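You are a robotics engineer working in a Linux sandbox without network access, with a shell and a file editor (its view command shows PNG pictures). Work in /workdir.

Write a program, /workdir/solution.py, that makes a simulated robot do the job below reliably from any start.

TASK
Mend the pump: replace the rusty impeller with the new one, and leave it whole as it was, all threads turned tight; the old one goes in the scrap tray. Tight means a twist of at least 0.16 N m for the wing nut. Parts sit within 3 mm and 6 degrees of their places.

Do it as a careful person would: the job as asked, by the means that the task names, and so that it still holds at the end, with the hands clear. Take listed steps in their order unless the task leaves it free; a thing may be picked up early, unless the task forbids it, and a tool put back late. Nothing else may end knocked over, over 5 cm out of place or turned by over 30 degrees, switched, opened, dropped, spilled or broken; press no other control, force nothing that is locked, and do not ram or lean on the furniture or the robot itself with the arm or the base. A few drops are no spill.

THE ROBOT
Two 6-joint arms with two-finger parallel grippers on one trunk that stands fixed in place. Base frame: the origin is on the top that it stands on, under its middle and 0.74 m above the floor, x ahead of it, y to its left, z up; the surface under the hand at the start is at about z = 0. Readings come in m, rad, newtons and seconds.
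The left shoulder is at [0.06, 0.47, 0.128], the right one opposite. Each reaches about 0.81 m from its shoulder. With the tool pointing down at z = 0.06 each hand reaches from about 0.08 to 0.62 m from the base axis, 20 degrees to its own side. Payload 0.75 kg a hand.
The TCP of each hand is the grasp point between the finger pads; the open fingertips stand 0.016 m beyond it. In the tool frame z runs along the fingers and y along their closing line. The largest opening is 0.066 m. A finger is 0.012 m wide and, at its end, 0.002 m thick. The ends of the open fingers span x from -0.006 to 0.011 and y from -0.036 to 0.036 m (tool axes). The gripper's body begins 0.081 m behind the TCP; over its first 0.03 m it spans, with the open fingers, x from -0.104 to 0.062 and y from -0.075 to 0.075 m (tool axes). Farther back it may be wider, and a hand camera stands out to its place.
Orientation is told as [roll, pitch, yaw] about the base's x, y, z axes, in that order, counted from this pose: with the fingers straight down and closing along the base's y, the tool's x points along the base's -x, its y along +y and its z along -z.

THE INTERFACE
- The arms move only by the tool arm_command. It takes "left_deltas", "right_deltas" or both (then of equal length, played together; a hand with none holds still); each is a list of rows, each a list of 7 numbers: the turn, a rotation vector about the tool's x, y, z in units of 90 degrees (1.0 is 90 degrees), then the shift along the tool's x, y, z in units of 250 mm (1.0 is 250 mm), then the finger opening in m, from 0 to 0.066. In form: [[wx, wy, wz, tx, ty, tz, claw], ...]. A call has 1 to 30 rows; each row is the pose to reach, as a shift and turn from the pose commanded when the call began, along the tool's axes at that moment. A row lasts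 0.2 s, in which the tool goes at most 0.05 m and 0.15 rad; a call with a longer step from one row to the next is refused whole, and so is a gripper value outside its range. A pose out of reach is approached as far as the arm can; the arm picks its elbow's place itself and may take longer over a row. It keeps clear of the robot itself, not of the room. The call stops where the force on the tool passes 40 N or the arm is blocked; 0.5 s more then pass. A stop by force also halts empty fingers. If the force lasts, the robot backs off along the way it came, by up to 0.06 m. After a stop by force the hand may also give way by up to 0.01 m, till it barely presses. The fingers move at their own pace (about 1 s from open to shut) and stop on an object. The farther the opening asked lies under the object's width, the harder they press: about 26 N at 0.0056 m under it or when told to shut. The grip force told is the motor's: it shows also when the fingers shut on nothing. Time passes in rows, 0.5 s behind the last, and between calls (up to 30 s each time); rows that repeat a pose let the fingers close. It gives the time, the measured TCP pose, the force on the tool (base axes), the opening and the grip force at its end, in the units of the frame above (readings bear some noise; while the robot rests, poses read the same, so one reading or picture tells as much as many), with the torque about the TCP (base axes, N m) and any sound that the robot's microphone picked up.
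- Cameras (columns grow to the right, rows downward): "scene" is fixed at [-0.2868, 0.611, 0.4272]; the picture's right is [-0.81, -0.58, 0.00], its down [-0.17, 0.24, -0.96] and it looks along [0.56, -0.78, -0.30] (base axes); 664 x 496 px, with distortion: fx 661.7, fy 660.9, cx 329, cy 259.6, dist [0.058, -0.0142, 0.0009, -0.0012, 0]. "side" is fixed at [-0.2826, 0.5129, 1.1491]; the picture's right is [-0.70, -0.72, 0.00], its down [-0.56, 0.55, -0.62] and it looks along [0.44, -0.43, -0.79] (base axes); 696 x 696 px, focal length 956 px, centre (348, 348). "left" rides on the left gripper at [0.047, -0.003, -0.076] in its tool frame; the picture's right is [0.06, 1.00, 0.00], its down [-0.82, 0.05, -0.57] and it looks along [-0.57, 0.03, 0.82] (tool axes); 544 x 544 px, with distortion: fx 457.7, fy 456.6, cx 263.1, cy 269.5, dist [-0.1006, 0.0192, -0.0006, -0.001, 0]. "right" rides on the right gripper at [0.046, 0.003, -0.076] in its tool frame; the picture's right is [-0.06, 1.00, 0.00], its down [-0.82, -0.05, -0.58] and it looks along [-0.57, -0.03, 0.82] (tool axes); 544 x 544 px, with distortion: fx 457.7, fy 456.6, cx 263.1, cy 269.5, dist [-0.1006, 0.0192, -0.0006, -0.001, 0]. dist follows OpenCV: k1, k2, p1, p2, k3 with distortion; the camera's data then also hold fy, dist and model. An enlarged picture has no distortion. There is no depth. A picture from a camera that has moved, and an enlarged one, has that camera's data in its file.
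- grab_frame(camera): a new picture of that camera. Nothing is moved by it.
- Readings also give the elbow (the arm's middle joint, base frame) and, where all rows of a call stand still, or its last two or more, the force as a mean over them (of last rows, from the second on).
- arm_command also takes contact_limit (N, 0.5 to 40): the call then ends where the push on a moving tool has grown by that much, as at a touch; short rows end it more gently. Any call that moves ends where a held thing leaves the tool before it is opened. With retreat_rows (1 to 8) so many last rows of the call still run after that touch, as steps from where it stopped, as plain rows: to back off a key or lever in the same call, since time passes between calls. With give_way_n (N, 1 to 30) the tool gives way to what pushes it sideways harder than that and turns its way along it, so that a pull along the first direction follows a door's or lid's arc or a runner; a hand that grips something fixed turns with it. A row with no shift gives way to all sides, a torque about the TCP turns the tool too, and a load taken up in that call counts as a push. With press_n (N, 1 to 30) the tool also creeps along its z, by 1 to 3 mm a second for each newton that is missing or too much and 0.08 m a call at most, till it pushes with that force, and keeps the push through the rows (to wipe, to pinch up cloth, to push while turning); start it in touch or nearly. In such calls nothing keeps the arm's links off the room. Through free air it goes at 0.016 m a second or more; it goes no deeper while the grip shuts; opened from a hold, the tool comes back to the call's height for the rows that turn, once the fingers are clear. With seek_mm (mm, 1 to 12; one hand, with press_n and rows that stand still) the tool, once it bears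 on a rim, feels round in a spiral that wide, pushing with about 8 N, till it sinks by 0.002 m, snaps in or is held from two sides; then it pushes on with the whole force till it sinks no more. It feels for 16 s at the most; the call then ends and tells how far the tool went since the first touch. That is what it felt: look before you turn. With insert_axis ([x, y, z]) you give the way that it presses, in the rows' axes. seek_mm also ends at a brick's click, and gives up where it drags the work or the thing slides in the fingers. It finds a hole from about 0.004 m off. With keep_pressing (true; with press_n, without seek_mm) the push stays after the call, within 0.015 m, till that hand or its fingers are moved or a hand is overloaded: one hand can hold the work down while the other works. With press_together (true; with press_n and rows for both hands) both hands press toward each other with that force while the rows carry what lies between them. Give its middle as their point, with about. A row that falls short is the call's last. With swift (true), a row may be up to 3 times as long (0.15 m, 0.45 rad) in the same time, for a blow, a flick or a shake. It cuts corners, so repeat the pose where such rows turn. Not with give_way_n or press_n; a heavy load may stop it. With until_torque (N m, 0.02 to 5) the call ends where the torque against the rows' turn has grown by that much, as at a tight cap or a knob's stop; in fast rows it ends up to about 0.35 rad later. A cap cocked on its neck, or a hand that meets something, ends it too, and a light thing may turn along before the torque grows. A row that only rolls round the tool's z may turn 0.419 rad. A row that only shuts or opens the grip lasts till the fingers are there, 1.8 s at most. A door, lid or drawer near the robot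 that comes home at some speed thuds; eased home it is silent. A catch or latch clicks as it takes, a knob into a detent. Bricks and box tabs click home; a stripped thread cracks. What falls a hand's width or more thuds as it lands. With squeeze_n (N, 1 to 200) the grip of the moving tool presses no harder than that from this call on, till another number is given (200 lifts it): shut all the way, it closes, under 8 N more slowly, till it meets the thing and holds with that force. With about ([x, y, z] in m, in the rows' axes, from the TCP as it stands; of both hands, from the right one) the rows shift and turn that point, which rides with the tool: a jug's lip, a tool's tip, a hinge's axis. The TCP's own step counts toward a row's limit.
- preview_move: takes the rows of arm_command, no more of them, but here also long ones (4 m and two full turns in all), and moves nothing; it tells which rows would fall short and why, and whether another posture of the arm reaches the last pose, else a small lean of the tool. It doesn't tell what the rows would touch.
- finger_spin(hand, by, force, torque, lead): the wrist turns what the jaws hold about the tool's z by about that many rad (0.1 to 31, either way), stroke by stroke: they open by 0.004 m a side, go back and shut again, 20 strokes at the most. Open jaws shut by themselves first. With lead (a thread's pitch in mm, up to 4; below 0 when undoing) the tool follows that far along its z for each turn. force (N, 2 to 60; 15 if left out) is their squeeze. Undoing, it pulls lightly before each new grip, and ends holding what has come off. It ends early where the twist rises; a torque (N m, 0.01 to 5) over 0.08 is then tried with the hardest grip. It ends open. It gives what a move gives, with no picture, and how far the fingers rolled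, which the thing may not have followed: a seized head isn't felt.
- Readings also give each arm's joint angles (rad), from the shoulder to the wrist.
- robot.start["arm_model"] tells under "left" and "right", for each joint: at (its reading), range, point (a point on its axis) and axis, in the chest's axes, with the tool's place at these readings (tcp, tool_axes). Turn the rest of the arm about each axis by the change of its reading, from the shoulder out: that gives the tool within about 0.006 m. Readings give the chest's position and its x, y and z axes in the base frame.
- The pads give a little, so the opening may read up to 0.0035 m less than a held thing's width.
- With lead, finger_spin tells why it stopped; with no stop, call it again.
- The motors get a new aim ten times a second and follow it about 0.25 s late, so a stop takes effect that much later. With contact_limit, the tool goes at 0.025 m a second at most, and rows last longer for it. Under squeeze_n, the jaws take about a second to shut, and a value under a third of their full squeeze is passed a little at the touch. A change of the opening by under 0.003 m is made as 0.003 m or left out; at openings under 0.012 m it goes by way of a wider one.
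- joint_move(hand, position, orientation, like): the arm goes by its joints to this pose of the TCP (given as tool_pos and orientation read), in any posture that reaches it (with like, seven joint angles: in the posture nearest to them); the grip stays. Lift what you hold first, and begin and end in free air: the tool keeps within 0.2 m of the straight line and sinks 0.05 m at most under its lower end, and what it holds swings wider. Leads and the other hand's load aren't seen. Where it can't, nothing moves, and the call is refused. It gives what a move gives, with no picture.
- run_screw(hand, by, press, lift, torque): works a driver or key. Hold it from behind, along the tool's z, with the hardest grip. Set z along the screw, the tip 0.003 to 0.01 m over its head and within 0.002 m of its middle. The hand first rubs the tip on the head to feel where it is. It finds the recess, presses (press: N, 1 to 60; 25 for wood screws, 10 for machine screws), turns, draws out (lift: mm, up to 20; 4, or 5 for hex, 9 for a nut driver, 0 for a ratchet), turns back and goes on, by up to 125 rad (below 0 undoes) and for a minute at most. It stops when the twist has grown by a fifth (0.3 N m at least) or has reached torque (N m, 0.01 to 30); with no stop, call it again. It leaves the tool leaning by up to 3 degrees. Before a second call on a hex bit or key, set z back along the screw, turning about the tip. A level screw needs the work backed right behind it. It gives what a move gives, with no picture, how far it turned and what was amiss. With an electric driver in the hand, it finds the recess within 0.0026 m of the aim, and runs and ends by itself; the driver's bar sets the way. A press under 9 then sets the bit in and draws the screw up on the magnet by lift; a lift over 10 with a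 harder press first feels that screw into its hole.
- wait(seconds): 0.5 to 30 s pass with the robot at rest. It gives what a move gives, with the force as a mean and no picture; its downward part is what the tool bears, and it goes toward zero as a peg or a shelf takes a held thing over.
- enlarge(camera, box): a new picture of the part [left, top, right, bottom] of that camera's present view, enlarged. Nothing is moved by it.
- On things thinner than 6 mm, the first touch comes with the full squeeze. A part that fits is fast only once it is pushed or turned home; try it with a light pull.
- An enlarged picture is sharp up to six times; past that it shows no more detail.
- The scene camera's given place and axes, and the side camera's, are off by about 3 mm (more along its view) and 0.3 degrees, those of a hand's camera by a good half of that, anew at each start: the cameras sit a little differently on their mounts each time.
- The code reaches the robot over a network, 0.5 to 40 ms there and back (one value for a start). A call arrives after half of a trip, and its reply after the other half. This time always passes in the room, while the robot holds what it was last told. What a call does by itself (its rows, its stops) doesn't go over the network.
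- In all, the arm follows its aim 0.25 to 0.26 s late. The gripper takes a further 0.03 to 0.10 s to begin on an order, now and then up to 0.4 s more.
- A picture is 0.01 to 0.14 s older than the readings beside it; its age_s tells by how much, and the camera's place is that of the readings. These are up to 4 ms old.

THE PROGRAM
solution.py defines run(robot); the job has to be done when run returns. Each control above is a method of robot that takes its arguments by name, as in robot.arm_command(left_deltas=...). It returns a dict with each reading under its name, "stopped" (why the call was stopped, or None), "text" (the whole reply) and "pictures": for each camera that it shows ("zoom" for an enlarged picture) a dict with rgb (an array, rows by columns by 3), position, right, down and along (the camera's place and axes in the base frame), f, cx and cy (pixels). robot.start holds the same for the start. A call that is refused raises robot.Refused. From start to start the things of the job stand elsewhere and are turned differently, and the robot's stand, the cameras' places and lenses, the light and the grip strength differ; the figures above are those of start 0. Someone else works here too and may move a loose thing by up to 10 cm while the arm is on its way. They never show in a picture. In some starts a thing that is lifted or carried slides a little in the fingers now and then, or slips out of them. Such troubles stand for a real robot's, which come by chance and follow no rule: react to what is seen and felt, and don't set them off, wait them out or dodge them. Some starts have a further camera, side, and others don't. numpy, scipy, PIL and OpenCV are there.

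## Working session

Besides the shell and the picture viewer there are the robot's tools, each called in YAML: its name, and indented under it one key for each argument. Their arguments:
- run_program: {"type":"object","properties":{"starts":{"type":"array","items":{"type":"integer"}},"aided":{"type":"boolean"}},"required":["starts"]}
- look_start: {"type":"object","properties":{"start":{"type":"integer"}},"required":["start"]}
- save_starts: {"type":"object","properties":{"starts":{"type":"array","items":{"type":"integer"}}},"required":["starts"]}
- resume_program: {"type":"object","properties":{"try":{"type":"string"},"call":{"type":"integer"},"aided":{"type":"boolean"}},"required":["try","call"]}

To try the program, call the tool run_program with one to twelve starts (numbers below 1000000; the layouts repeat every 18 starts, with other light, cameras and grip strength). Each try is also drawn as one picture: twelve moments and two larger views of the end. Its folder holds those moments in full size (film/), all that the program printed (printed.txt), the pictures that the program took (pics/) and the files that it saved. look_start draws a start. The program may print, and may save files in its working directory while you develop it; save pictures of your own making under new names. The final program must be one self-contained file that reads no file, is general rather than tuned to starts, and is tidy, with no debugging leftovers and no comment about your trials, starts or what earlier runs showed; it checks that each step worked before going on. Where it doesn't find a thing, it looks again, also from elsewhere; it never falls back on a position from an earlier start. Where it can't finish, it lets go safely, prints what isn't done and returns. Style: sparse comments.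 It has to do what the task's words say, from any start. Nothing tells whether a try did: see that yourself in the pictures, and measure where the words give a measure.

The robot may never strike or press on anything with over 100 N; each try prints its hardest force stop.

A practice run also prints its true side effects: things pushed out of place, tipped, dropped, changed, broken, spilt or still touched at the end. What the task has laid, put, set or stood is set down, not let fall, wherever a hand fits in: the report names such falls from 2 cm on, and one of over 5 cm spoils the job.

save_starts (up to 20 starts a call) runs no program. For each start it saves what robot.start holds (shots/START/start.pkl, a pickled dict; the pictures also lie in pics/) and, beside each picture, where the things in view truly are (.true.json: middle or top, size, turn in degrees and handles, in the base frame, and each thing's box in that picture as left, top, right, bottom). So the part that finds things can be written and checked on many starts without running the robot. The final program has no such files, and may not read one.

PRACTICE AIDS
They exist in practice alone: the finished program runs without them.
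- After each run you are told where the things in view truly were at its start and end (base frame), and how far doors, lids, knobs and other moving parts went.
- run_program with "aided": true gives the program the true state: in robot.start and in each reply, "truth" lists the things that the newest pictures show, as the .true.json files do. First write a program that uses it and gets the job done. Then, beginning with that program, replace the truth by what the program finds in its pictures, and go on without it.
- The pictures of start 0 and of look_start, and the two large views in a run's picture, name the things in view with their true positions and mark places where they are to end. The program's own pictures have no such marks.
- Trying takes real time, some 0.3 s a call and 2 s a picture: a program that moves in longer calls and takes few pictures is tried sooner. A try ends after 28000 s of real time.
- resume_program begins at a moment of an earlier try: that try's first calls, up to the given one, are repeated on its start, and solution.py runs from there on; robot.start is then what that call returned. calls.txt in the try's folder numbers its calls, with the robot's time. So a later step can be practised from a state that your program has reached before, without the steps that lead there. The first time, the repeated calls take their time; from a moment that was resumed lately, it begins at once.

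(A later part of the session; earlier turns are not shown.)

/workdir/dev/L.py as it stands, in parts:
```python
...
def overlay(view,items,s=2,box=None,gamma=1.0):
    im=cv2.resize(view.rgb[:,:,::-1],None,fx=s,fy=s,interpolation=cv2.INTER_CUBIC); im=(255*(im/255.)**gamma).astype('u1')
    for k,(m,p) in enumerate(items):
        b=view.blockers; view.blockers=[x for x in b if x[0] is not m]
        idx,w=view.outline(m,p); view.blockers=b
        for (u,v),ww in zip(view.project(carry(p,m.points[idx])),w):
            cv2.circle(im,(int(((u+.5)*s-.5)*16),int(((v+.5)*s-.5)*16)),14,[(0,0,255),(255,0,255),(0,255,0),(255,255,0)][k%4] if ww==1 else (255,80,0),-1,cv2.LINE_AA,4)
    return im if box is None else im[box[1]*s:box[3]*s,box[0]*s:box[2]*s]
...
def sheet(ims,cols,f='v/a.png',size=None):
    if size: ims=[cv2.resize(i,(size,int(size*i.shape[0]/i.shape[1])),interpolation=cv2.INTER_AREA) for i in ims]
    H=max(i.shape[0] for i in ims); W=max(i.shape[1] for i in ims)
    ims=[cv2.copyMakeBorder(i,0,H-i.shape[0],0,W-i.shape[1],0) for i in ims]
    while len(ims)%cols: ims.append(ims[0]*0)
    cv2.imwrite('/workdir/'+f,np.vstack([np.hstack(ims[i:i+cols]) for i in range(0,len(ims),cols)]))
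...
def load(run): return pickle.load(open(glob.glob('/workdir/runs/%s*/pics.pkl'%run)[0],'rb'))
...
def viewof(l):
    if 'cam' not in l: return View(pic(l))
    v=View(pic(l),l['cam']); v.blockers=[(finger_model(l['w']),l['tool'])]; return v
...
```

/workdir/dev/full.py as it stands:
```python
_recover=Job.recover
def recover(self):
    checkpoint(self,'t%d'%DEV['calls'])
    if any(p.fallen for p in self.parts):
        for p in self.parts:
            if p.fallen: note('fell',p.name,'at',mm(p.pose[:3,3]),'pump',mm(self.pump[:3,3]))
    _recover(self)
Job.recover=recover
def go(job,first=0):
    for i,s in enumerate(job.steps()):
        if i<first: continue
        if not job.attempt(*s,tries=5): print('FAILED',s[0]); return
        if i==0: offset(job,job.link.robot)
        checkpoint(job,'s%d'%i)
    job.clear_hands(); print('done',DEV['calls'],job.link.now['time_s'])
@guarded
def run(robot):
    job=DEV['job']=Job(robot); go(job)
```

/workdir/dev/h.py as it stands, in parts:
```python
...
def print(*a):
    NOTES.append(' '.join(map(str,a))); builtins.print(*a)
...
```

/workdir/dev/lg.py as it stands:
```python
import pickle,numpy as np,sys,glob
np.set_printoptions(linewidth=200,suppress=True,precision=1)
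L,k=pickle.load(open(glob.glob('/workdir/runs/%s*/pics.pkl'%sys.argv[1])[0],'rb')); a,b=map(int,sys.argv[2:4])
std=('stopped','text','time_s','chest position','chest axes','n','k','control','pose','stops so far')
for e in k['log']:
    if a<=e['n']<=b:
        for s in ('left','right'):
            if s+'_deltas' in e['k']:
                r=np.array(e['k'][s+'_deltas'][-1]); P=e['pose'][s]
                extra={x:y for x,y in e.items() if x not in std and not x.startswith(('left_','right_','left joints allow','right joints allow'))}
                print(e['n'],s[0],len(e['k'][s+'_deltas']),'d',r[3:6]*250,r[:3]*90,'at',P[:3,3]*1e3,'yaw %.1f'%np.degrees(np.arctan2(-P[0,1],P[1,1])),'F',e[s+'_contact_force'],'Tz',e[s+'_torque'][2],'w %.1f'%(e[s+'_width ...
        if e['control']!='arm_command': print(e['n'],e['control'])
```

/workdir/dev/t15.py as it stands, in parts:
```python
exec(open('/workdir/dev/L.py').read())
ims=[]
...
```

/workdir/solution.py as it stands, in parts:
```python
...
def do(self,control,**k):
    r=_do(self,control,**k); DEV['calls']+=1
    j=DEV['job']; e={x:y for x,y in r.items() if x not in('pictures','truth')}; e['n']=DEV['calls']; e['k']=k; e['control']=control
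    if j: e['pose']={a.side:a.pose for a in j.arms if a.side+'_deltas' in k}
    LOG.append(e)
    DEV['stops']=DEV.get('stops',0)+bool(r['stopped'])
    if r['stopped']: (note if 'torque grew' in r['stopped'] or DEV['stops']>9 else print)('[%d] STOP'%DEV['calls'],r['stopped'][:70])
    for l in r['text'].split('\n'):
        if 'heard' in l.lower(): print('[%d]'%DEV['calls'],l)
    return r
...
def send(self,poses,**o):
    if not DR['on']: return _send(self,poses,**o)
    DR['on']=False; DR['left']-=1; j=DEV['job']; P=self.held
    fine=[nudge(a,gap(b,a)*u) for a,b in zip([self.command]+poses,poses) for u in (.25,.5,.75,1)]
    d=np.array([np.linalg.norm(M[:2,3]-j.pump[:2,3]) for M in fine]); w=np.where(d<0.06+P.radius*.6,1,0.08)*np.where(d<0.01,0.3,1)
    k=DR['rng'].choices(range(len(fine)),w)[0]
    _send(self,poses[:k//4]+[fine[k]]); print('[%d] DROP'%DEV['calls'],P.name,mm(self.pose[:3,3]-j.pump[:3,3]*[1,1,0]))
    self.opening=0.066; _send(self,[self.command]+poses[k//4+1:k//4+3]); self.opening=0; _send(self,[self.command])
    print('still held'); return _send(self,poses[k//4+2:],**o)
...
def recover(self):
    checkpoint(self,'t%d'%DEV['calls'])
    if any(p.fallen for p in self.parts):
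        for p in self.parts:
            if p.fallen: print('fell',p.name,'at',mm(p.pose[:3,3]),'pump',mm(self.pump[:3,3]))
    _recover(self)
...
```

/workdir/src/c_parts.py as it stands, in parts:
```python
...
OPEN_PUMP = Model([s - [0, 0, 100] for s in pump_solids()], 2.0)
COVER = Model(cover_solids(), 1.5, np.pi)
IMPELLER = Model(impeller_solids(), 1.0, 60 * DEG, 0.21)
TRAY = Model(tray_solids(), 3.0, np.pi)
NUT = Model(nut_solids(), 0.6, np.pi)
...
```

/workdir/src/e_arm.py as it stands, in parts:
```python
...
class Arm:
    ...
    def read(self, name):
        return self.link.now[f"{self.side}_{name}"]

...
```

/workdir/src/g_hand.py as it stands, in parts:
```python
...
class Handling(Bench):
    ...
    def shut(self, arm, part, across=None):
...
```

run_program:
  starts: [0,1,2,3,4,5,6,7]
  aided: true

```text
start 0: the program ran to its end; ended at 1206 s after 907 calls; force stops 0; side effects: none; picture: runs/039_start0/film.png
truly, at the start (base frame, m): new impeller middle [0.186, -0.137, 0.014], turned 3.0 degrees; pump cover middle [0.31, -0.003, 0.109], turned -90.0 degrees; wing nut middle [0.31, 0.055, 0.113], turned -90.0 degrees; wing nut middle [0.31, -0.061, 0.113], turned -90.0 degrees; rusty impeller middle [0.31, -0.003, 0.094], turned -90.0 degrees; scrap top [0.271, 0.153, 0.004], turned 179.0 degrees; scrap tray middle [0.271, 0.153, 0.014], turned 179.0 degrees; pump leaflet middle [0.614, -0.097, 0.133], turned -93.0 degrees
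truly, at the end (base frame, m): new impeller middle [0.31, -0.003, 0.094], turned 29.0 degrees; pump cover middle [0.31, -0.003, 0.109], turned -90.0 degrees; wing nut middle [0.31, 0.055, 0.113], turned -61.0 degrees; wing nut middle [0.31, -0.061, 0.113], turned -146.0 degrees; rusty impeller middle [0.271, 0.151, 0.018], turned -75.0 degrees; scrap top [0.271, 0.153, 0.004], turned 179.0 degrees; scrap tray middle [0.271, 0.153, 0.014], turned 179.0 degrees
[391] DROP rusty impeller [ -3.2   7.8 157.8]
While trying to put the rusty impeller in the scrap tray: the rusty impeller slipped out of the fingers
fell rusty impeller at [277.8  52.7 133.7] pump [309.1  -7.6 100. ]
[466] DROP new impeller [-43.8 -47.7 150.7]
While trying to fit the new impeller: the new impeller slipped out of the fingers
fell new impeller at [308.8  -8.6 124.5] pump [309.1  -7.6 100. ]
[536] DROP cover [ 44.  -59.8 163.5]
While trying to fit the cover: the cover slipped out of the fingers
fell cover at [320.8 -24.2 136.7] pump [309.1  -7.6 100. ]
[609] DROP left wing nut [ -0.5  58.8 135.3]
still held
done 907 1205.8

start 1: the program ran to its end; ended at 1426 s after 1042 calls; force stops 0; side effects: none; picture: runs/039_start1/film.png
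truly, at the start (base frame, m): new impeller middle [0.395, -0.327, 0.014], turned 28.0 degrees; pump cover middle [0.26, -0.053, 0.109], turned -90.0 degrees; wing nut middle [0.26, 0.005, 0.113], turned -90.0 degrees; wing nut middle [0.26, -0.111, 0.113], turned -90.0 degrees; rusty impeller middle [0.26, -0.053, 0.094], turned -90.0 degrees; scrap top [0.265, 0.163, 0.004], turned -22.0 degrees; scrap tray middle [0.265, 0.163, 0.014], turned -22.0 degrees; pump leaflet middle [0.565, 0.075, 0.133], turned -90.0 degrees
truly, at the end (base frame, m): new impeller middle [0.26, -0.053, 0.094], turned 30.0 degrees; pump cover middle [0.26, -0.053, 0.109], turned -90.0 degrees; wing nut middle [0.26, 0.005, 0.113], turned 105.0 degrees; wing nut middle [0.26, -0.111, 0.113], turned 44.0 degrees; rusty impeller middle [0.264, 0.162, 0.018], turned -106.0 degrees; scrap top [0.265, 0.163, 0.004], turned -22.0 degrees; scrap tray middle [0.265, 0.163, 0.014], turned -22.0 degrees
[137] DROP left wing nut [  0.3  55.3 156. ]
While trying to take off the left wing nut: the left wing nut slipped out of the fingers
fell left wing nut at [218.5  23.2 132.3] pump [261.2 -52.5 100. ]
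[360] DROP cover [ 34.1 -45.6 161.2]
While trying to take off the cover: the cover slipped out of the fingers
fell cover at [ 329.1 -145.9  136. ] pump [261.2 -52.5 100. ]
[515] DROP rusty impeller [-39.5   9.4 137.3]
While trying to put the rusty impeller in the scrap tray: the rusty impeller slipped out of the fingers
fell rusty impeller at [169.6 -31.1 101.7] pump [261.2 -52.5 100. ]
[542] STOP stopped in row 6 (right hand): the held thing left the tool; the comma
While trying to put the rusty impeller in the scrap tray: the rusty impeller slipped out of the fingers
fell rusty impeller at [ 90.3 -17.   35. ] pump [261.2 -52.5 100. ]
[684] STOP stopped in row 1 (right hand): the held thing left the tool; the comma
While trying to fit the cover: the cover slipped out of the fingers
fell cover at [ 121.3 -228.9   30.5] pump [261.2 -52.5 100. ]
done 1042 1426.1

start 2: the program ran to its end; ended at 766 s after 494 calls; force stops 3, the hardest at 47 N; side effects: none; picture: runs/039_start2/film.png
truly, at the start (base frame, m): new impeller middle [0.282, -0.158, 0.014], turned 107.0 degrees; pump cover middle [0.26, -0.053, 0.109], turned -90.0 degrees; wing nut middle [0.26, 0.005, 0.113], turned -90.0 degrees; wing nut middle [0.26, -0.111, 0.113], turned -90.0 degrees; rusty impeller middle [0.26, -0.053, 0.094], turned -90.0 degrees; scrap top [0.171, 0.138, 0.004], turned -105.0 degrees; scrap tray middle [0.171, 0.138, 0.014], turned -105.0 degrees; pump leaflet middle [0.477, -0.063, 0.133], turned -101.0 degrees
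truly, at the end (base frame, m): new impeller middle [0.28, -0.16, 0.014], turned 105.0 degrees; pump cover middle [0.184, -0.232, 0.017], turned -158.0 degrees; wing nut middle [0.113, -0.095, 0.011], turned 45.0 degrees; wing nut middle [0.239, -0.269, 0.011], turned 134.0 degrees; rusty impeller middle [0.26, -0.053, 0.094], turned -90.0 degrees; scrap top [0.171, 0.138, 0.004], turned -105.0 degrees; scrap tray middle [0.171, 0.138, 0.014], turned -105.0 degrees; pump leaflet middle [0.523, -0.066, 0.133], turned -95.0 degrees; tool battery middle [0.28, 0.74, 0.168], turned -90.0 degrees
[140] DROP left wing nut [  0.9  56.8 149.7]
While trying to take off the left wing nut: the left wing nut slipped out of the fingers
fell left wing nut at [292.   60.2 134.6] pump [261.9 -48.  100. ]
[296] DROP right wing nut [  1.1 -57.2 151.1]
While trying to take off the right wing nut: the right wing nut slipped out of the fingers
fell right wing nut at [ 256.6 -114.8  135. ] pump [261.9 -48.  100. ]
[357] DROP cover [  6.6 -48.3 162.9]
While trying to take off the cover: the cover slipped out of the fingers
fell cover at [ 276.2 -159.2  137.1] pump [261.9 -48.  100. ]
[366] STOP stopped in row 24 (right hand): the force on the tool passed its limit
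While trying to take off the cover: the right arm was stopped on its way
[372] STOP stopped in row 21 (left hand): the force on the tool passed its limit 
While trying to take off the cover: the left arm was stopped on its way
[430] STOP stopped in row 2 (right hand): the force on the tool passed its limit 
While trying to take off the cover: the fingers missed the cover
fell cover at [ 186.3 -227.6   21.5] pump [261.9 -48.  100. ]
While trying to take off the cover: the fingers missed the cover
FAILED take off the cover

start 3: the program ran to its end; ended at 1167 s after 916 calls; force stops 0; side effects: none; picture: runs/039_start3/film.png
truly, at the start (base frame, m): new impeller middle [0.384, -0.203, 0.014], turned 8.0 degrees; pump cover middle [0.31, -0.003, 0.109], turned -90.0 degrees; wing nut middle [0.31, 0.055, 0.113], turned -90.0 degrees; wing nut middle [0.31, -0.061, 0.113], turned -90.0 degrees; scrap top [0.381, 0.133, 0.004], turned -93.0 degrees; scrap tray middle [0.381, 0.133, 0.014], turned -93.0 degrees; pump leaflet middle [0.605, -0.098, 0.133], turned -96.0 degrees
truly, at the end (base frame, m): new impeller middle [0.31, -0.003, 0.094], turned -91.0 degrees; pump cover middle [0.31, -0.003, 0.109], turned -90.0 degrees; wing nut middle [0.31, 0.055, 0.113], turned 106.0 degrees; wing nut middle [0.31, -0.061, 0.113], turned 45.0 degrees; rusty impeller middle [0.381, 0.133, 0.018], turned -117.0 degrees; scrap top [0.381, 0.133, 0.004], turned -93.0 degrees; scrap tray middle [0.381, 0.133, 0.014], turned -93.0 degrees; tool battery middle [0.33, 0.79, 0.168], turned -90.0 degrees
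[130] DROP left wing nut [-39.2  46.9 147. ]
[131] heard: thud
While trying to take off the left wing nut: the left wing nut slipped out of the fingers
fell left wing nut at [211.5  25.5 127.5] pump [312.4  -7.8 100. ]
[449] DROP new impeller [  8.5 -30.5 151.5]
While trying to fit the new impeller: the new impeller slipped out of the fingers
fell new impeller at [311.1  -6.3 110.9] pump [312.4  -7.8 100. ]
[492] DROP new impeller [  95.7 -132.9  108.8]
While trying to fit the new impeller: the new impeller slipped out of the fingers
fell new impeller at [ 390.4 -114.8  122.8] pump [312.4  -7.8 100. ]
[513] DROP new impeller [ 40.3 -56.  151.2]
While trying to fit the new impeller: the new impeller slipped out of the fingers
fell new impeller at [310.3  -5.6 123.8] pump [312.4  -7.8 100. ]
done 916 1166.7

start 4: the program ran to its end; ended at 1191 s after 847 calls; force stops 0; side effects: none; picture: runs/039_start4/film.png
truly, at the start (base frame, m): new impeller middle [0.199, -0.182, 0.014], turned -134.0 degrees; pump cover middle [0.31, -0.053, 0.109], turned -90.0 degrees; wing nut middle [0.31, 0.005, 0.113], turned -90.0 degrees; wing nut middle [0.31, -0.111, 0.113], turned -90.0 degrees; rusty impeller middle [0.31, -0.053, 0.094], turned -90.0 degrees; scrap top [0.384, 0.069, 0.004], turned -2.0 degrees; scrap tray middle [0.384, 0.069, 0.014], turned -2.0 degrees; pump leaflet middle [0.591, 0.037, 0.133], turned -94.0 degrees
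truly, at the end (base frame, m): new impeller middle [0.31, -0.053, 0.094], turned -150.0 degrees; pump cover middle [0.31, -0.053, 0.109], turned -90.0 degrees; wing nut middle [0.31, 0.005, 0.113], turned 117.0 degrees; wing nut middle [0.31, -0.111, 0.113], turned -141.0 degrees; rusty impeller middle [0.383, 0.071, 0.018], turned -63.0 degrees; scrap top [0.384, 0.069, 0.004], turned -2.0 degrees; tool battery middle [0.33, 0.74, 0.168], turned -90.0 degrees; scrap tray middle [0.384, 0.069, 0.014], turned -2.0 degrees
[282] DROP rusty impeller [-25.2  -3.2 141.4]
While trying to put the rusty impeller in the scrap tray: the rusty impeller slipped out of the fingers
fell rusty impeller at [265.9 -50.7 113.9] pump [315.1 -41.7 100. ]
[382] DROP new impeller [-78.5 -92.8 150.7]
[383] heard: thud
While trying to fit the new impeller: the new impeller slipped out of the fingers
fell new impeller at [274.7 -90.1 122.5] pump [315.1 -41.7 100. ]
[484] DROP left wing nut [-147.5   61.7   90.9]
While trying to screw on the left wing nut: the left wing nut slipped out of the fingers
fell left wing nut at [168.6  18.5 126.1] pump [315.1 -41.7 100. ]
[659] DROP right wing nut [  1.6 -60.7 140.3]
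[660] heard: thud
While trying to screw on the right wing nut: the right wing nut slipped out of the fingers
fell right wing nut at [ 316.9 -100.8  117.7] pump [315.1 -41.7 100. ]
done 847 1191.4

start 5: the program ran to its end; ended at 1172 s after 907 calls; force stops 0; side effects: none; picture: runs/039_start5/film.png
truly, at the start (base frame, m): new impeller middle [0.275, -0.156, 0.014], turned -112.0 degrees; pump cover middle [0.31, -0.003, 0.109], turned -90.0 degrees; wing nut middle [0.31, 0.055, 0.113], turned -90.0 degrees; wing nut middle [0.31, -0.061, 0.113], turned -90.0 degrees; rusty impeller middle [0.31, -0.003, 0.094], turned -90.0 degrees; scrap top [0.356, 0.206, 0.004], turned -82.0 degrees; scrap tray middle [0.356, 0.206, 0.014], turned -82.0 degrees; pump leaflet middle [0.592, -0.075, 0.133], turned -79.0 degrees
truly, at the end (base frame, m): new impeller middle [0.31, -0.003, 0.094], turned 30.0 degrees; pump cover middle [0.31, -0.003, 0.109], turned 90.0 degrees; wing nut middle [0.31, 0.055, 0.113], turned -79.0 degrees; wing nut middle [0.31, -0.061, 0.113], turned 37.0 degrees; rusty impeller middle [0.36, 0.207, 0.018], turned -132.0 degrees; scrap top [0.358, 0.207, 0.004], turned -81.0 degrees; scrap tray middle [0.358, 0.207, 0.014], turned -81.0 degrees; tool battery middle [0.33, 0.79, 0.168], turned -90.0 degrees
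[255] DROP cover [-78.8 -48.8 160.6]
While trying to take off the cover: the cover slipped out of the fingers
fell cover at [179.1 -83.1 136.3] pump [303.7  -3.1 100. ]
While trying to take off the cover: the fingers missed the cover
fell cover at [142.5   2.9  21.8] pump [303.7  -3.1 100. ]
[517] DROP new impeller [-12.5 -53.1 151.3]
While trying to fit the new impeller: the new impeller slipped out of the fingers
fell new impeller at [303.   -3.7 126.1] pump [303.7  -3.1 100. ]
done 907 1172.4

start 6: the program ran to its end; ended at 294 s after 195 calls; force stops 0; side effects: none; picture: runs/039_start6/film.png
truly, at the start (base frame, m): new impeller middle [0.426, -0.166, 0.014], turned 174.0 degrees; pump cover middle [0.26, 0.047, 0.109], turned -90.0 degrees; wing nut middle [0.26, 0.105, 0.113], turned -90.0 degrees; wing nut middle [0.26, -0.011, 0.113], turned -90.0 degrees; rusty impeller middle [0.26, 0.047, 0.094], turned -90.0 degrees; scrap top [0.261, 0.18, 0.004], turned 156.0 degrees; scrap tray middle [0.261, 0.18, 0.014], turned 156.0 degrees; pump leaflet middle [0.48, 0.173, 0.133], turned -81.0 degrees
truly, at the end (base frame, m): new impeller middle [0.426, -0.166, 0.014], turned 174.0 degrees; pump cover middle [0.26, 0.047, 0.109], turned -90.0 degrees; wing nut middle [0.214, 0.181, 0.015], turned -21.0 degrees; wing nut middle [0.26, -0.011, 0.113], turned -90.0 degrees; rusty impeller middle [0.26, 0.047, 0.094], turned -90.0 degrees; scrap top [0.267, 0.184, 0.004], turned 162.0 degrees; scrap tray middle [0.267, 0.184, 0.014], turned 162.0 degrees; pump leaflet middle [0.48, 0.173, 0.133], turned -81.0 degrees
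[131] DROP left wing nut [-43.8  54.2 152.3]
[132] heard: thud
While trying to take off the left wing nut: the left wing nut slipped out of the fingers
fell left wing nut at [162.5 106.8 137.2] pump [260.2  49.4 100. ]
While trying to take off the left wing nut: the fingers missed the left wing nut
While trying to take off the left wing nut: the fingers missed the left wing nut
While trying to take off the left wing nut: the fingers missed the left wing nut
While trying to take off the left wing nut: the left wing nut does not lie as it seemed to
FAILED take off the left wing nut

start 7: the program ran to its end; ended at 802 s after 610 calls; force stops 0; side effects: cp worn was dropped, not set down; picture: runs/039_start7/film.png
truly, at the start (base frame, m): new impeller middle [0.264, -0.212, 0.014], turned -18.0 degrees; pump cover middle [0.26, 0.047, 0.109], turned -90.0 degrees; wing nut middle [0.26, 0.105, 0.113], turned -90.0 degrees; wing nut middle [0.26, -0.011, 0.113], turned -90.0 degrees; rusty impeller middle [0.26, 0.047, 0.094], turned -90.0 degrees; scrap top [0.168, 0.194, 0.004], turned -55.0 degrees; scrap tray middle [0.168, 0.194, 0.014], turned -55.0 degrees; pump leaflet middle [0.565, 0.125, 0.133], turned -90.0 degrees
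truly, at the end (base frame, m): new impeller middle [0.264, -0.212, 0.014], turned -18.0 degrees; pump cover middle [0.282, 0.307, 0.017], turned -90.0 degrees; wing nut middle [0.22, -0.105, 0.011], turned 105.0 degrees; wing nut middle [0.346, -0.097, 0.011], turned -90.0 degrees; rusty impeller middle [0.066, 0.044, 0.014], turned 72.0 degrees; scrap top [0.167, 0.196, 0.004], turned -56.0 degrees; scrap tray middle [0.167, 0.196, 0.014], turned -56.0 degrees; pump leaflet middle [0.565, 0.125, 0.133], turned -90.0 degrees
[133] DROP left wing nut [  2.   55.5 152.4]
While trying to take off the left wing nut: the left wing nut slipped out of the fingers
fell left wing nut at [275.1 107.6 134.2] pump [260.8  42.3 100. ]
While trying to take off the left wing nut: the fingers missed the left wing nut
fell left wing nut at [ 216.2 -111.2    0.4] pump [260.8  42.3 100. ]
[475] DROP rusty impeller [-27.2  30.2 162.8]
While trying to put the rusty impeller in the scrap tray: the rusty impeller slipped out of the fingers
fell rusty impeller at [191.9 114.1 136.5] pump [260.8  42.3 100. ]
While trying to put the rusty impeller in the scrap tray: the fingers missed the rusty impeller
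fell rusty impeller at [68.1 39.9 -0. ] pump [260.8  42.3 100. ]
While trying to put the rusty impeller in the scrap tray: the rusty impeller was not found
fell rusty impeller at [68.1 39.9 -0. ] pump [260.8  42.3 100. ]
While trying to put the rusty impeller in the scrap tray: the scrap tray was not found
fell rusty impeller at [68.1 39.9 -0. ] pump [260.8  42.3 100. ]
While trying to put the rusty impeller in the scrap tray: the scrap tray was not found
FAILED put the rusty impeller in the scrap tray
```

```bash
cd /workdir; sed -i "s/if p.fallen: print('fell'/if p.fallen: note('fell'/" dev/full.py; sed -i "s/print('\[%d\] DROP'%DEV\['calls'\],/note('DROP',/" dev/drop.py; sed -i "s/print('\[%d\]'%DEV\['calls'\],l)/note(l)/" dev/h.py; f(){ grep -E 'DROP|anyhow|plan|room|last look|stand up|While|STOP|shut.*(cover|imp)|inspect' runs/039_start$1/notes.txt | awk -v a=$2 -v b=$3 '{n=$1; gsub(/[\[\]]/,"",n); if (n+0>0) c=n+0; if (c>=a && c<=b) print}' | sed 's/  */ /g' | cut -c1-150; }; f 2 356 494; echo; f 6 130 200
```

```text
[357] DROP cover [ 6.6 -48.3 162.9]
While trying to take off the cover: the cover slipped out of the fingers
[363] inspect cover score 0.08 share 1.00 [ 1.4 -2.5 -0.1 0. 0. 54.2] | mid [-40.3 -11.6 -5.1] lean 0 tilt 139 z 22
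[363] anyhow cover
[363] inspect cover score 0.10 share 0.88 [-1.3 0.5 0. -0. -0. 2.5] | mid [ 10.8 -13.5 -5. ] lean 0 tilt 139 z 22
[363] anyhow cover score 0.49 share 0.98 [ -1.9 12.6 36.9 5.2 -140.3 -8.1] | mid [-0.7 -0.1 1.8] lean 140 tilt 139 z 22
[365] inspect cover score 0.10 share 0.90 [ 7.3 3.3 -1.8 -0. -0. -86.6] | mid [ 5.7 3.3 -5.2] lean 0 tilt 139 z 22
[365] anyhow cover score 0.54 share 0.89 [ 13. -1.5 33.9 5.6 -138.6 -7.7] | mid [ 0.3 -0.3 0.8] lean 138 tilt 139 z 22
[365] room 0.0105
[365] plan 36.6296 right 0.0224 [-0.6 0.4 -0.7] 120.0000
[366] STOP stopped in row 24 (right hand): the force on the tool passed its limit
While trying to take off the cover: the right arm was stopped on its way
[370] inspect cover score 0.13 share 0.94 [ 1.5 -3.7 0.6 -0. 0. 2.7] | mid [ 0.8 -3.9 -4.9] lean 0 tilt 139 z 22
[370] anyhow cover score 0.54 share 1.01 [ 11.8 -1.9 33.7 -161.8 -6.5 60.9] | mid [-0.1 -0.6 -1.4] lean 138 tilt 139 z 22
[370] room 0.0109
[370] plan 37.9340 left 0.0224 [-0.5 -0.6 -0.7] 88.0000
[372] STOP stopped in row 21 (left hand): the force on the tool passed its limit 
While trying to take off the cover: the left arm was stopped on its way
[377] inspect cover score 0.13 share 0.94 [ 1.2 -2.1 2.8 -0. -0. 3.4] | mid [ 0.2 -2.5 -5. ] lean 0 tilt 139 z 22
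[377] anyhow cover score 0.55 share 0.97 [ 12.6 -1.3 38. 5.7 -138.6 -8.5] | mid [ 0.3 -0.3 0.4] lean 138 tilt 139 z 22
[377] room 0.0104
[377] plan 40.6648 right 0.0224 [-0.6 0.4 -0.7] 120.0000
[382] last look cover score 0.57 share 0.40 [ 0.9 -1.1 -1.9 1.4 0.6 -0.8] | mid [ 1.2 -1. -1.3] lean 138 tilt 139 z 22
[390] shut cover 0.0215
[397] stand up cover [-2.8 1.4 -1. 0.3 1.3 -1.4] 121.7908
[402] inspect cover score 0.04 share 1.00 [ 2.1 8.4 -0.1 0. 0. 22.4] | mid [-17.9 38.4 -6.1] lean 0 tilt 140 z 23
[402] anyhow cover score 0.45 share 1.00 [ 9.4 -36.3 35.4 -145.4 -65.9 -59.9] | mid [-1.5 0.7 -0.2] lean 138 tilt 140 z 23
[404] inspect cover score 0.13 share 1.00 [-0. 0.9 1.3 0. 0. 48.1] | mid [-0.8 2.2 -5.5] lean 0 tilt 140 z 23
[404] anyhow cover score 0.46 share 0.99 [ -10. -7.4 35.5 -145.1 -66. -59.9] | mid [-1.8 0.9 -0.9] lean 138 tilt 140 z 23
[404] room 0.0217
[404] plan 7.8264 right 0.0224 [ 0.7 0.2 -0.7] 108.0000
[409] last look cover score 0.50 share 0.44 [-0.4 -1.6 -0.5 -0.5 -1.1 -2.3] | mid [-1.6 -1.1 -1.2] lean 137 tilt 140 z 23
[415] shut cover 0.0218
[430] STOP stopped in row 2 (right hand): the force on the tool passed its limit 
[431] stand up cover [ -4.2 -5.7 -92.3 -1.2 2.3 -2.4] 111.3311
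[436] inspect cover score 0.04 share 1.00 [ 8. 0.1 -0.1 0. -0. -61.1] | mid [52. 19.1 -0.1] lean 0 tilt 180 z 17
[436] anyhow cover
[436] inspect cover score 0.13 share 1.00 [ 19.6 20.5 -0. -0. 0. -50.8] | mid [ 9.7 -2.5 -0. ] lean 0 tilt 180 z 17
[436] anyhow cover score 0.49 share 0.94 [ 8.4 23.2 32.6 -77.8 -161.6 1.7] | mid [-1.8 0. -1.4] lean 179 tilt 180 z 17
[438] inspect cover score 0.12 share 1.00 [ -9.2 9.8 1.6 -0. -0. -47.6] | mid [-11. 9.9 -0. ] lean 0 tilt 180 z 17
[438] anyhow cover score 0.52 share 1.00 [ -0.1 2.7 33.2 -162.6 76.9 0. ] | mid [-2. 2.8 -2.4] lean 180 tilt 180 z 17
[438] room 0.0194
[438] plan 5.9681 right 0.0224 [-0.5 -0.4 -0.8] 88.0000
[443] last look cover score 0.44 share 0.56 [ 1.5 -1.7 1.5 -0.8 0.3 -0.2] | mid [-0.6 0.8 -0.9] lean 179 tilt 180 z 17
[450] shut cover 0.0218
[460] stand up cover [-8.3 -4.7 -6.4 -0.6 3.8 -2.1] 89.5070
[465] inspect cover score 0.03 share 1.00 [ 1.8 8.9 0. -0. 0. -85. ] | mid [-100.2 -24.1 0. ] lean 0 tilt 180 z 17
[465] anyhow cover
[465] inspect cover score 0.11 share 1.00 [-14.7 8.2 0.1 0. -0. -69.7] | mid [15.3 5.2 0.1] lean 0 tilt 180 z 17
[465] anyhow cover score 0.56 share 1.00 [-30.7 3.5 34.1 100.7 148.4 1. ] | mid [-0.4 0.6 0.1] lean 179 tilt 180 z 17
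[467] inspect cover score 0.11 share 1.00 [ 3.9 0.2 -0.4 -0. 0. -68.5] | mid [ 3.6 0.8 -0.4] lean 0 tilt 180 z 17
[467] anyhow cover score 0.33 share 1.00 [ 1. -0.6 20.9 -0.3 -1.4 111.5] | mid [ 0.4 -0.3 20.9] lean 1 tilt 180 z 17
[467] room 0.0296
[467] plan 0.4374 right 0.0310 [ 0. 0. -1.] 0.0000
[472] last look cover score 0.29 share 0.73 [-0.3 -0.5 0.6 -0.4 -0.3 0.5] | mid [-0. -0.7 21.5] lean 1 tilt 180 z 17
[478] shut cover 0.0000
While trying to take off the cover: the fingers missed the cover
[483] inspect cover score 0.10 share 1.00 [ -4.1 -0.4 -0.3 -0. 0. -77.6] | mid [-3.7 -1. -0.3] lean 0 tilt 180 z 17
[483] anyhow cover score 0.31 share 1.00 [ -0.3 1.4 21.1 1.4 0.5 -68.9] | mid [-0. 0.4 21.1] lean 1 tilt 180 z 17
[483] room 0.0303
[483] plan 0.6590 right 0.0310 [ 0. 0. -1.] 0.0000
[488] last look cover score 0.28 share 0.67 [ 0.6 -1.2 -0.3 -1.5 -0.6 1. ] | mid [ 0.4 -0.4 20.8] lean 1 tilt 180 z 17
[493] shut cover 0.0000
While trying to take off the cover: the fingers missed the cover

[131] DROP left wing nut [-43.8 54.2 152.3]
While trying to take off the left wing nut: the left wing nut slipped out of the fingers
[137] inspect left wing nut score 0.03 share 1.00 [ 9.3 -5.5 0.1 -0. 0. -82.1] | true [-39.5 -83. -3.8 -0. -0. 27.9] tilt 0
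[137] anyhow left wing nut
[139] anyhow left wing nut
[143] inspect left wing nut score 0.45 share 1.00 [-5.5 -0.1 4. 0. 0. 70.6] | true [-0.7 -0.5 0.1 0. 0. 0.6] tilt 0
[143] anyhow left wing nut score 0.45 share 1.02 [ -5.1 0.3 3.1 1.3 0.9 -109.2] | mid [-0.5 -0.3 -0.8] lean 1 tilt 0 z 15
[143] room 0.0020
[146] last look left wing nut score 0.48 share 1.00 [-0.4 -0.2 0.7 0. -0. -0.2] | true [-1.2 -0.7 0.8 0. -0. 0.4] tilt 0
While trying to take off the left wing nut: the fingers missed the left wing nut
[159] inspect left wing nut score 0.43 share 1.00 [ 1.2 -0.1 -0.5 0. -0. 70.1] | true [-1. -0.9 0.4 0. -0. 0.1] tilt 0
[159] anyhow left wing nut score 0.44 share 1.00 [ 3.4 6.2 -4.1 14.9 -20.8 68.7] | mid [-0.3 1.2 -4.3] lean 24 tilt 0 z 15
[159] room 0.0023
[163] last look left wing nut score 0.47 share 1.00 [-0.4 -0.4 0.5 0. -0. 0.1] | true [-1.4 -1.3 0.9 0. -0. 0.2] tilt 0
While trying to take off the left wing nut: the fingers missed the left wing nut
[173] inspect left wing nut score 0.42 share 1.00 [ 1.1 -0.2 -0.5 0. -0. 69.7] | true [-1.4 -0.4 0.4 0. -0. -0.3] tilt 0
[173] anyhow left wing nut score 0.42 share 1.00 [ 3.2 6.1 -4.4 22. 16.1 -108.9] | mid [-0.7 1.7 -4.4] lean 23 tilt 0 z 15
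[173] room 0.0023
[178] last look left wing nut score 0.47 share 1.00 [ 0.2 -0.4 0.6 0. -0. -0.1] | true [-1.2 -0.8 0.9 0. -0. -0.4] tilt 0
While trying to take off the left wing nut: the fingers missed the left wing nut
[191] inspect left wing nut score 0.43 share 1.00 [ 1.3 -0.2 -0.6 0. -0. 68.8] | true [-0.9 -1. 0.4 0. 0. -0.2] tilt 0
[191] anyhow left wing nut score 0.49 share 1.01 [ 3.6 6. -3.7 23.8 16.8 -109.3] | mid [-0.2 0.8 -3.8] lean 25 tilt 0 z 15
[191] room -0.0008
[191] plan 1.5182 left 0.0385 [ 0.5 0. -0.9] 2.0000
[195] last look left wing nut score 0.06 share 1.00 [ 0.1 2.1 -1.3 -0.3 0.4 0.1] | true [ 1.6 7.2 -4. -12.7 -35.7 -4.2] tilt 0
While trying to take off the left wing nut: the left wing nut does not lie as it seemed to
```

```bash
cd /workdir && cat > dev/f.sh <<'EOF'
#!/bin/bash
# f.sh RUN a b [regex]
grep -E "${4:-DROP|anyhow.*score|plan|last look|stand up|While|STOP|shut.*(cover|imp)}" /workdir/runs/$1/notes.txt | awk -v a=$2 -v b=$3 '{n=$1; gsub(/[\[\]]/,"",n); if (n+0>0) c=n+0; if (c>=a && c<=b) print}' | sed 's/  */ /g' | cut -c1-140
EOF
chmod +x dev/f.sh; cat > dev/pics.py <<'EOF'
exec(open('/workdir/dev/L.py').read())
ims=[]
for arg in sys.argv[1:]:
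    run,ns=arg.split(':'); L,k=load(run)
    for n in map(int,ns.split(',')):
        l=min(L,key=lambda l:abs(l['n']-n)); v=viewof(l); fits=[f for f in l.get('fits',[]) if f[4]>.2]
        mod=lambda s:NUT if 'nut' in s else COVER if 'cover' in s else IMPELLER if 'imp' in s else TRAY if 'tray' in s else OPEN_PUMP
        im=overlay(v,[(mod(f[1]),f[2]) for f in fits[-1:]],1); cv2.putText(im,'%s %d'%(run[-7:],l['n']),(5,20),0,.6,(0,255,255),2); ims.append(im)
sheet(ims,4,size=400)
EOF
dev/f.sh 039_start7 133 200; dev/f.sh 039_start7 475 560 'DROP|anyhow.*score|plan|last look|stand up|While|STOP|shut|inspect'; python3 dev/pics.py 039_start2:365,382,404,467 039_start6:143,146,159,191;  python3 dev/lg.py 039_start6 146 156 | cut -c1-170
```

```text
[133] DROP left wing nut [ 2. 55.5 152.4]
While trying to take off the left wing nut: the left wing nut slipped out of the fingers
[145] anyhow left wing nut score 0.34 share 1.00 [ -7.4 3. 3.2 -0.4 -0.3 -132.5] | mid [-0.1 -1.3 3.3] lean 0 tilt 0 z 11
[145] plan 1.5471 left 0.0385 [ 0.3 -0.1 -0.9] 0.0000
[151] last look left wing nut score 0.36 share 1.00 [-1.2 2.3 0.6 -0. -0.9 -0. ] | true [-0.3 1.6 1.2 -0. -0.9 -0.1] tilt 0
[164] stand up left wing nut [ 1.2 2.8 0.7 0.9 -0.6 -1. ] 0.9569
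[169] anyhow left wing nut score 0.37 share 1.01 [ -2.6 -1.3 -0.3 -0.6 0.5 139.1] | mid [-0.5 0.5 -0.2] lean 1 tilt 0 z 11
[169] plan 0.7003 right 0.0385 [ 0. 0. -1.] 0.0000
[175] last look left wing nut score 0.42 share 1.00 [-0.3 1.8 1.8 -0.2 0.1 -0.5] | true [-0.9 2.3 1.9 -0.2 0.1 -0.3] tilt 0
[187] stand up left wing nut [ 0.7 -1. 0.7 -0.5 -0.1 0.1] 0.2826
[192] anyhow left wing nut score 0.43 share 1.00 [ -0.5 -1.2 0.2 -0.2 -0.4 -142.5] | mid [-3.3 -0.4 0.3] lean 0 tilt 0 z 11
[192] plan 0.6875 right 0.0385 [ 0. 0. -1.] 0.0000
[197] last look left wing nut score 0.40 share 1.00 [ 0.7 -0.2 0.3 -0.4 -0.1 0.1] | true [-2.5 -0.5 0.5 0.2 -0.6 0.6] tilt 0
While trying to take off the left wing nut: the fingers missed the left wing nut
[475] DROP rusty impeller [-27.2 30.2 162.8]
While trying to put the rusty impeller in the scrap tray: the rusty impeller slipped out of the fingers
[481] inspect scrap tray score 0.42 share 0.95 [ -0.9 2. -0.1 -0. -0. -56.1] | true [ 0.3 0.6 0.6 -0. 0. -0.1] tilt 0
[483] inspect rusty impeller score 0.04 share 0.97 [ 9. 2. 0. 0. -0. -23.8]
[485] inspect rusty impeller score 0.04 share 0.39 [19. 9.6 4.1 0. 0. 30.9]
[489] inspect rusty impeller score 0.06 share 1.00 [ 9.6 3.5 4.1 0. -0. -25.3]
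[493] inspect rusty impeller score 0.07 share 1.00 [-10.8 -4.3 -0.1 0. -0. -27.2] | true [18.5 2.4 -0.1 -0. -0. -9.2] tilt 0
[493] inspect rusty impeller score 0.31 share 0.95 [ -5. 0.3 -0.5 -0. 0. -16.8] | true [ 0.2 1. -0.5 -0. -0. 1.1] tilt 0
[493] anyhow rusty impeller score 0.31 share 0.95 [ -5. 0.2 -0.9 -0.5 0.3 -16.9] | mid [ 0.3 1. -0.9] lean 1 tilt 0 z 14
[495] inspect rusty impeller score 0.32 share 0.95 [ 0.6 -0.3 0.4 0. 0. -16.8] | true [ 0.8 0.7 -0. -0. 0.1 1.2] tilt 0
[495] anyhow rusty impeller score 0.33 share 0.95 [ 0.5 -0.3 -0.1 0.2 1.2 43.3] | mid [ 1. 0.8 -0.5] lean 1 tilt 0 z 14
[497] inspect rusty impeller score 0.33 share 0.95 [ 0.1 -0.1 0.1 0.1 0. -16.9] | true [ 0.9 0.6 0.1 -0. 0.1 1. ] tilt 0
[497] anyhow rusty impeller score 0.33 share 0.95 [ -0.1 -0.1 -0.3 -0.3 1.2 -16.7] | mid [ 1. 0.6 -0.4] lean 1 tilt 0 z 14
[497] plan 1.2110 left 0.0180 [-0.2 -0.2 -0.9] 0.0000
[504] last look rusty impeller score 0.28 share 0.86 [ 0.4 0. -0.1 1.1 -0.4 -2.5] | true [ 1.3 0.6 -0. -0.7 -1.7 -1.4] tilt 0
[512] shut rusty impeller 0.0000
While trying to put the rusty impeller in the scrap tray: the fingers missed the rusty impeller
[517] inspect scrap tray score 0.45 share 1.00 [ -0. -0.5 0. -0. -0. -56.1] | true [ 0.2 0.2 0.6 -0. 0. -0.1] tilt 0
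[519] inspect rusty impeller score 0.00 share 0.00 [0. 0. 0. 0. 0. 0.] | true [ 1.3 0.6 0. -0. -0. 18. ] tilt 0
[525] inspect rusty impeller score 0.35 share 0.16 [ 0.4 -0.8 -0.1 -0. -0. -18.5] | true [-0.4 -0.1 -0.1 -0. 0. -0.5] tilt 0
[525] inspect rusty impeller score 0.35 share 0.16 [ -5.6 -12.8 -0.1 -0. -0. -18.5] | true [-0.3 -0.1 -0.1 -0. 0. -0.5] tilt 0
While trying to put the rusty impeller in the scrap tray: the rusty impeller was not found
[547] inspect scrap tray score 0.00 share 0.00 [ 0. 0. -0.6 0. 0. 0. ] | true [ 0.2 0.2 0. 0. 0. 56. ] tilt 0
147 l 4 d [ 2.6  1.2 27.6] [-0.  0.  0.] at [211.6 182.3  23.5] yaw 70.7 F [1.3, -0.3, 1.9] Tz -0.02 w 48.0 
148 l 1 d [ 1.1 -1.8 -7.3] [1.  0.8 0.3] at [211.2 182.6  23. ] yaw 70.7 F [2.1, -4.0, -2.3] Tz 0.07 w 48.0 
149 l 1 d [-0.3  1.7  0.2] [-0.2 -0.1  0.1] at [211.  183.5  24. ] yaw 70.7 F [1.8, -4.1, -1.5] Tz 0.06 w 48.0 
150 l 1 d [ 1.5 -1.4  5.1] [-0.5 -0.5  0.1] at [209.9 184.   21.5] yaw 70.6 F [-0.8, 3.4, 0.3] Tz 0.06 w 48.0 
151 l 1 d [-0.9 -3.2 -7.2] [ 1.   0.7 -0.5] at [209.8 184.6  22.5] yaw 70.5 F [0.0, 0.0, -2.7] Tz 0.03 w 48.0 
152 l 1 d [-0.4  0.3  4.1] [-0.4 -0.3  0.1] at [210.5 182.9  22.7] yaw 70.6 F [1.3, -1.4, -1.0] Tz 0.07 w 48.0 
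153 l 1 d [-0.5  1.  -0.3] [-0.2 -0.2 -0.1] at [210.5 182.9  22.7] yaw 70.6 F [0.3, -2.0, -1.4] Tz 0.0 w 48.0 
154 l 1 d [0. 0. 0.] [0. 0. 0.] at [209.3 183.7  23.1] yaw 70.5 F [0.5, -2.0, -1.7] Tz 0.04 w 19.0 
155 l 1 d [0. 0. 0.] [0. 0. 0.] at [210.2 184.5  22.9] yaw 70.4 F [0.1, 1.0, -2.1] Tz -0.07 w 48.0 
156 l 5 d [ -0.4  -1.9 -45.9] [0.8 0.4 0.1] at [211.1 183.2  64.2] yaw 70.4 F [-0.5, 0.6, -3.0] Tz 0.06 w 48.0 
```

View /workdir/v/a.png

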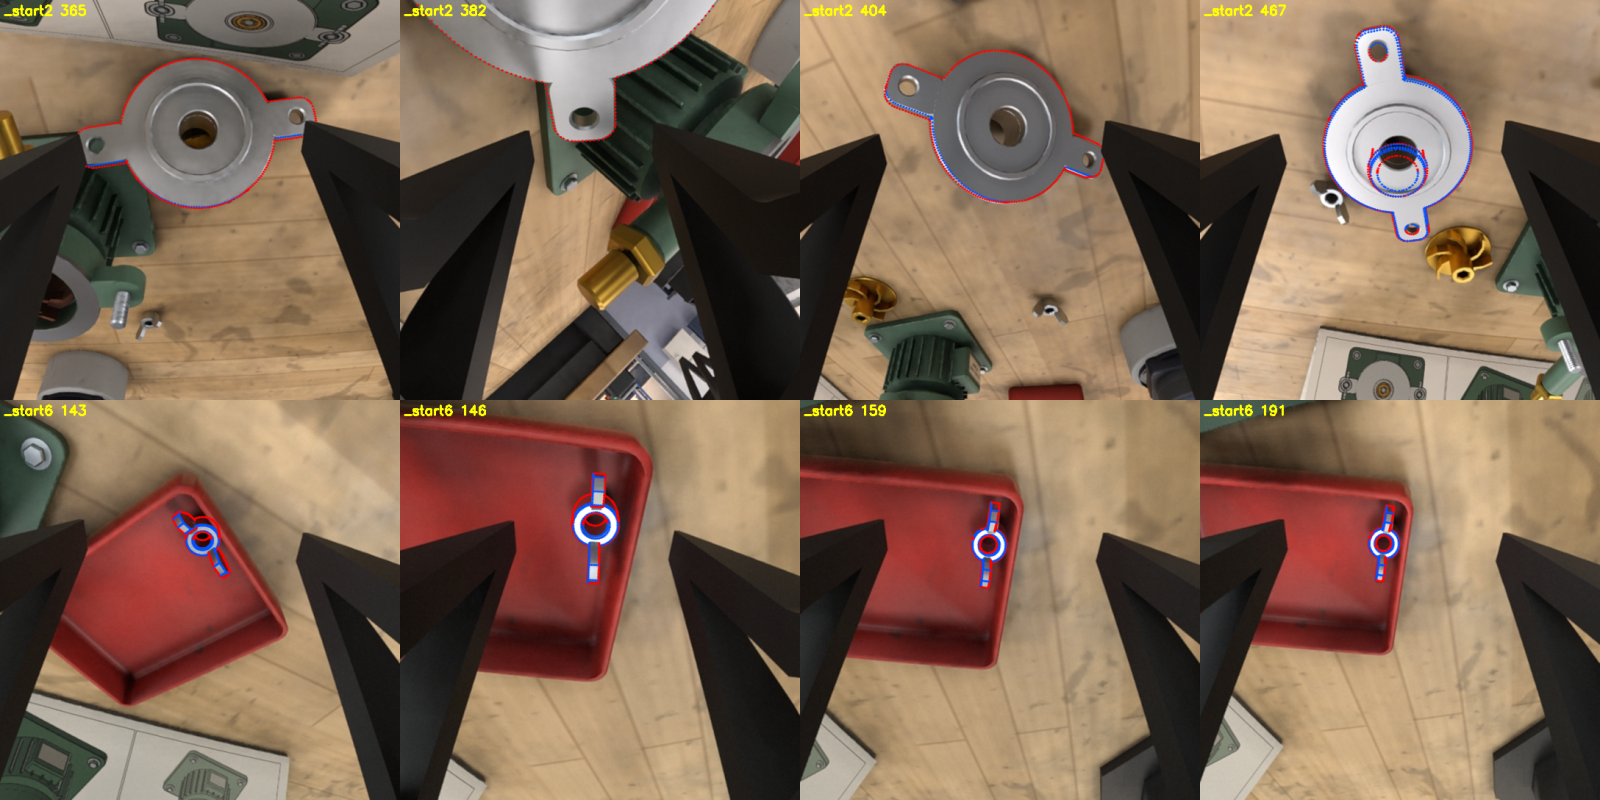

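```bash
cd /workdir && dev/f.sh 039_start7 165 170 'room|inspect'; python3 dev/lg.py 039_start7 498 514 | cut -c1-260; python3 - <<'EOF'
import pickle,glob,re,collections
c=collections.Counter()
for f in glob.glob('/workdir/runs/03[69]_*/pics.pkl'):
    L,k=pickle.load(open(f,'rb'))
    for e in k['log']:
        for l in e['text'].split('\n'):
            if not re.match(r'(left|right)[_ ]|time_s|chest',l): c[re.sub(r'[-\d.]+','#',l)[:230]]+=1
for a,b in c.most_common(30): print(b,a)
EOF
```

```text
[169] inspect left wing nut score 0.37 share 1.00 [ -2.8 -1.1 0. -0. -0. -40.8] | true [-0.6 0.6 0.1 -0. -0. 0.2] tilt 0
[169] room -0.0080
498 l 6 d [-4.2 -2.1 10.9] [ -1.7 -19.2 -13.5] at [78.9 45.7 92. ] yaw -137.1 F [0.9, -4.9, -0.6] Tz 0.02 w 66.0 
499 l 1 d [0. 0. 0.] [0. 0. 0.] at [77.4 45.2 92.8] yaw -137.3 F [0.3, -1.5, -0.2] Tz 0.05 w 32.0 
500 l 1 d [ 2.7 -4.1 16.1] [0.8 0.5 0.2] at [77.5 44.5 84.6] yaw -136.9 F [0.9, -1.0, 2.1] Tz 0.01 w 32.0 
501 l 1 d [ 3. -3.  7.] [ 0.6  0.1 -0.1] at [75.8 46.8 76.4] yaw -137.4 F [1.1, -0.9, 2.8] Tz 0.05 w 32.0 
502 l 1 d [-0.3 -0.4  0.2] [0.  0.  0.1] at [75.5 47.  75.7] yaw -137.4 F [0.7, -1.6, 2.5] Tz -0.02 w 32.0 
503 l 1 d [-0.2 -0.3  0.1] [0. 0. 0.] at [74.1 47.4 75. ] yaw -137.6 F [0.7, -0.8, 1.9] Tz -0.02 w 32.0 
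505 l 6 d [-1.8  3.8 22.7] [-0.7 -0.1 -0.1] at [69.3 37.  55.7] yaw -137.4 F [-1.0, -0.5, 2.1] Tz 0.01 w 32.0 
506 l 1 d [-0.   0.  -0.1] [-0. -0.  0.] at [69.  37.3 54.6] yaw -137.4 F [0.2, -1.0, 2.3] Tz -0.01 w 32.0 
507 l 1 d [ 3.6 -3.2  6.8] [ 0.6  0.2 -0.1] at [67.9 38.9 47.5] yaw -137.4 F [0.0, 0.0, 2.0] Tz 0.05 w 32.0 
508 l 1 d [ 3.2  3.5 -1.2] [-0.2  0.  -0.6] at [68.1 38.7 47. ] yaw -137.3 F [0.8, -1.3, 2.2] Tz -0.05 w 32.0 
509 l 1 d [-1.6 -1.8  0.6] [ 0.1 -0.   0.3] at [67.6 39.4 46.8] yaw -137.3 F [-0.8, -0.9, 2.5] Tz 0.05 w 32.0 
510 l 1 d [ 0.1  0.1 -0. ] [-0.  0. -0.] at [67.6 39.5 46.7] yaw -137.4 F [0.1, -2.0, 1.9] Tz 0.04 w 32.0 
511 l 1 d [ 0.   0.1 -0. ] [-0.  0. -0.] at [67.5 39.6 46.5] yaw -137.4 F [-1.1, -1.8, 2.2] Tz 0.0 w 32.0 
512 l 1 d [0. 0. 0.] [0. 0. 0.] at [67.7 40.  46.4] yaw -137.4 F [0.9, -1.1, 1.7] Tz 0.01 w 0.0 
513 l 1 d [0. 0. 0.] [0. 0. 0.] at [67.9 40.2 46.1] yaw -137.4 F [0.9, -2.0, 1.3] Tz -0.01 w 32.0 
514 l 5 d [-30.9   5.1 -67.8] [-1.3 -1.2  0.6] at [ 69.   37.8 107.9] yaw -137.6 F [0.0, 0.8, -3.6] Tz -0.04 w 32.0 
115 stops so far: #, the hardest at # N
29 stopped in row # (left hand): the torque grew by the amount asked; the commanded pose is now the measured one
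28 stopped in row # (right hand): the torque grew by the amount asked; the commanded pose is now the measured one
4 heard: thud
4 stopped in row # (left hand): the held thing left the tool; the commanded pose is now the measured one
3 stopped in row # (right hand): the held thing left the tool; the commanded pose is now the measured one
2 stopped in row # (right hand): the force on the tool passed its limit at # N (the readings are from after the stop); the commanded pose is now the measured one
1 stopped in row # (left hand): the force on the tool passed its limit at # N (the readings are from after the stop); the commanded pose is now the measured one
```

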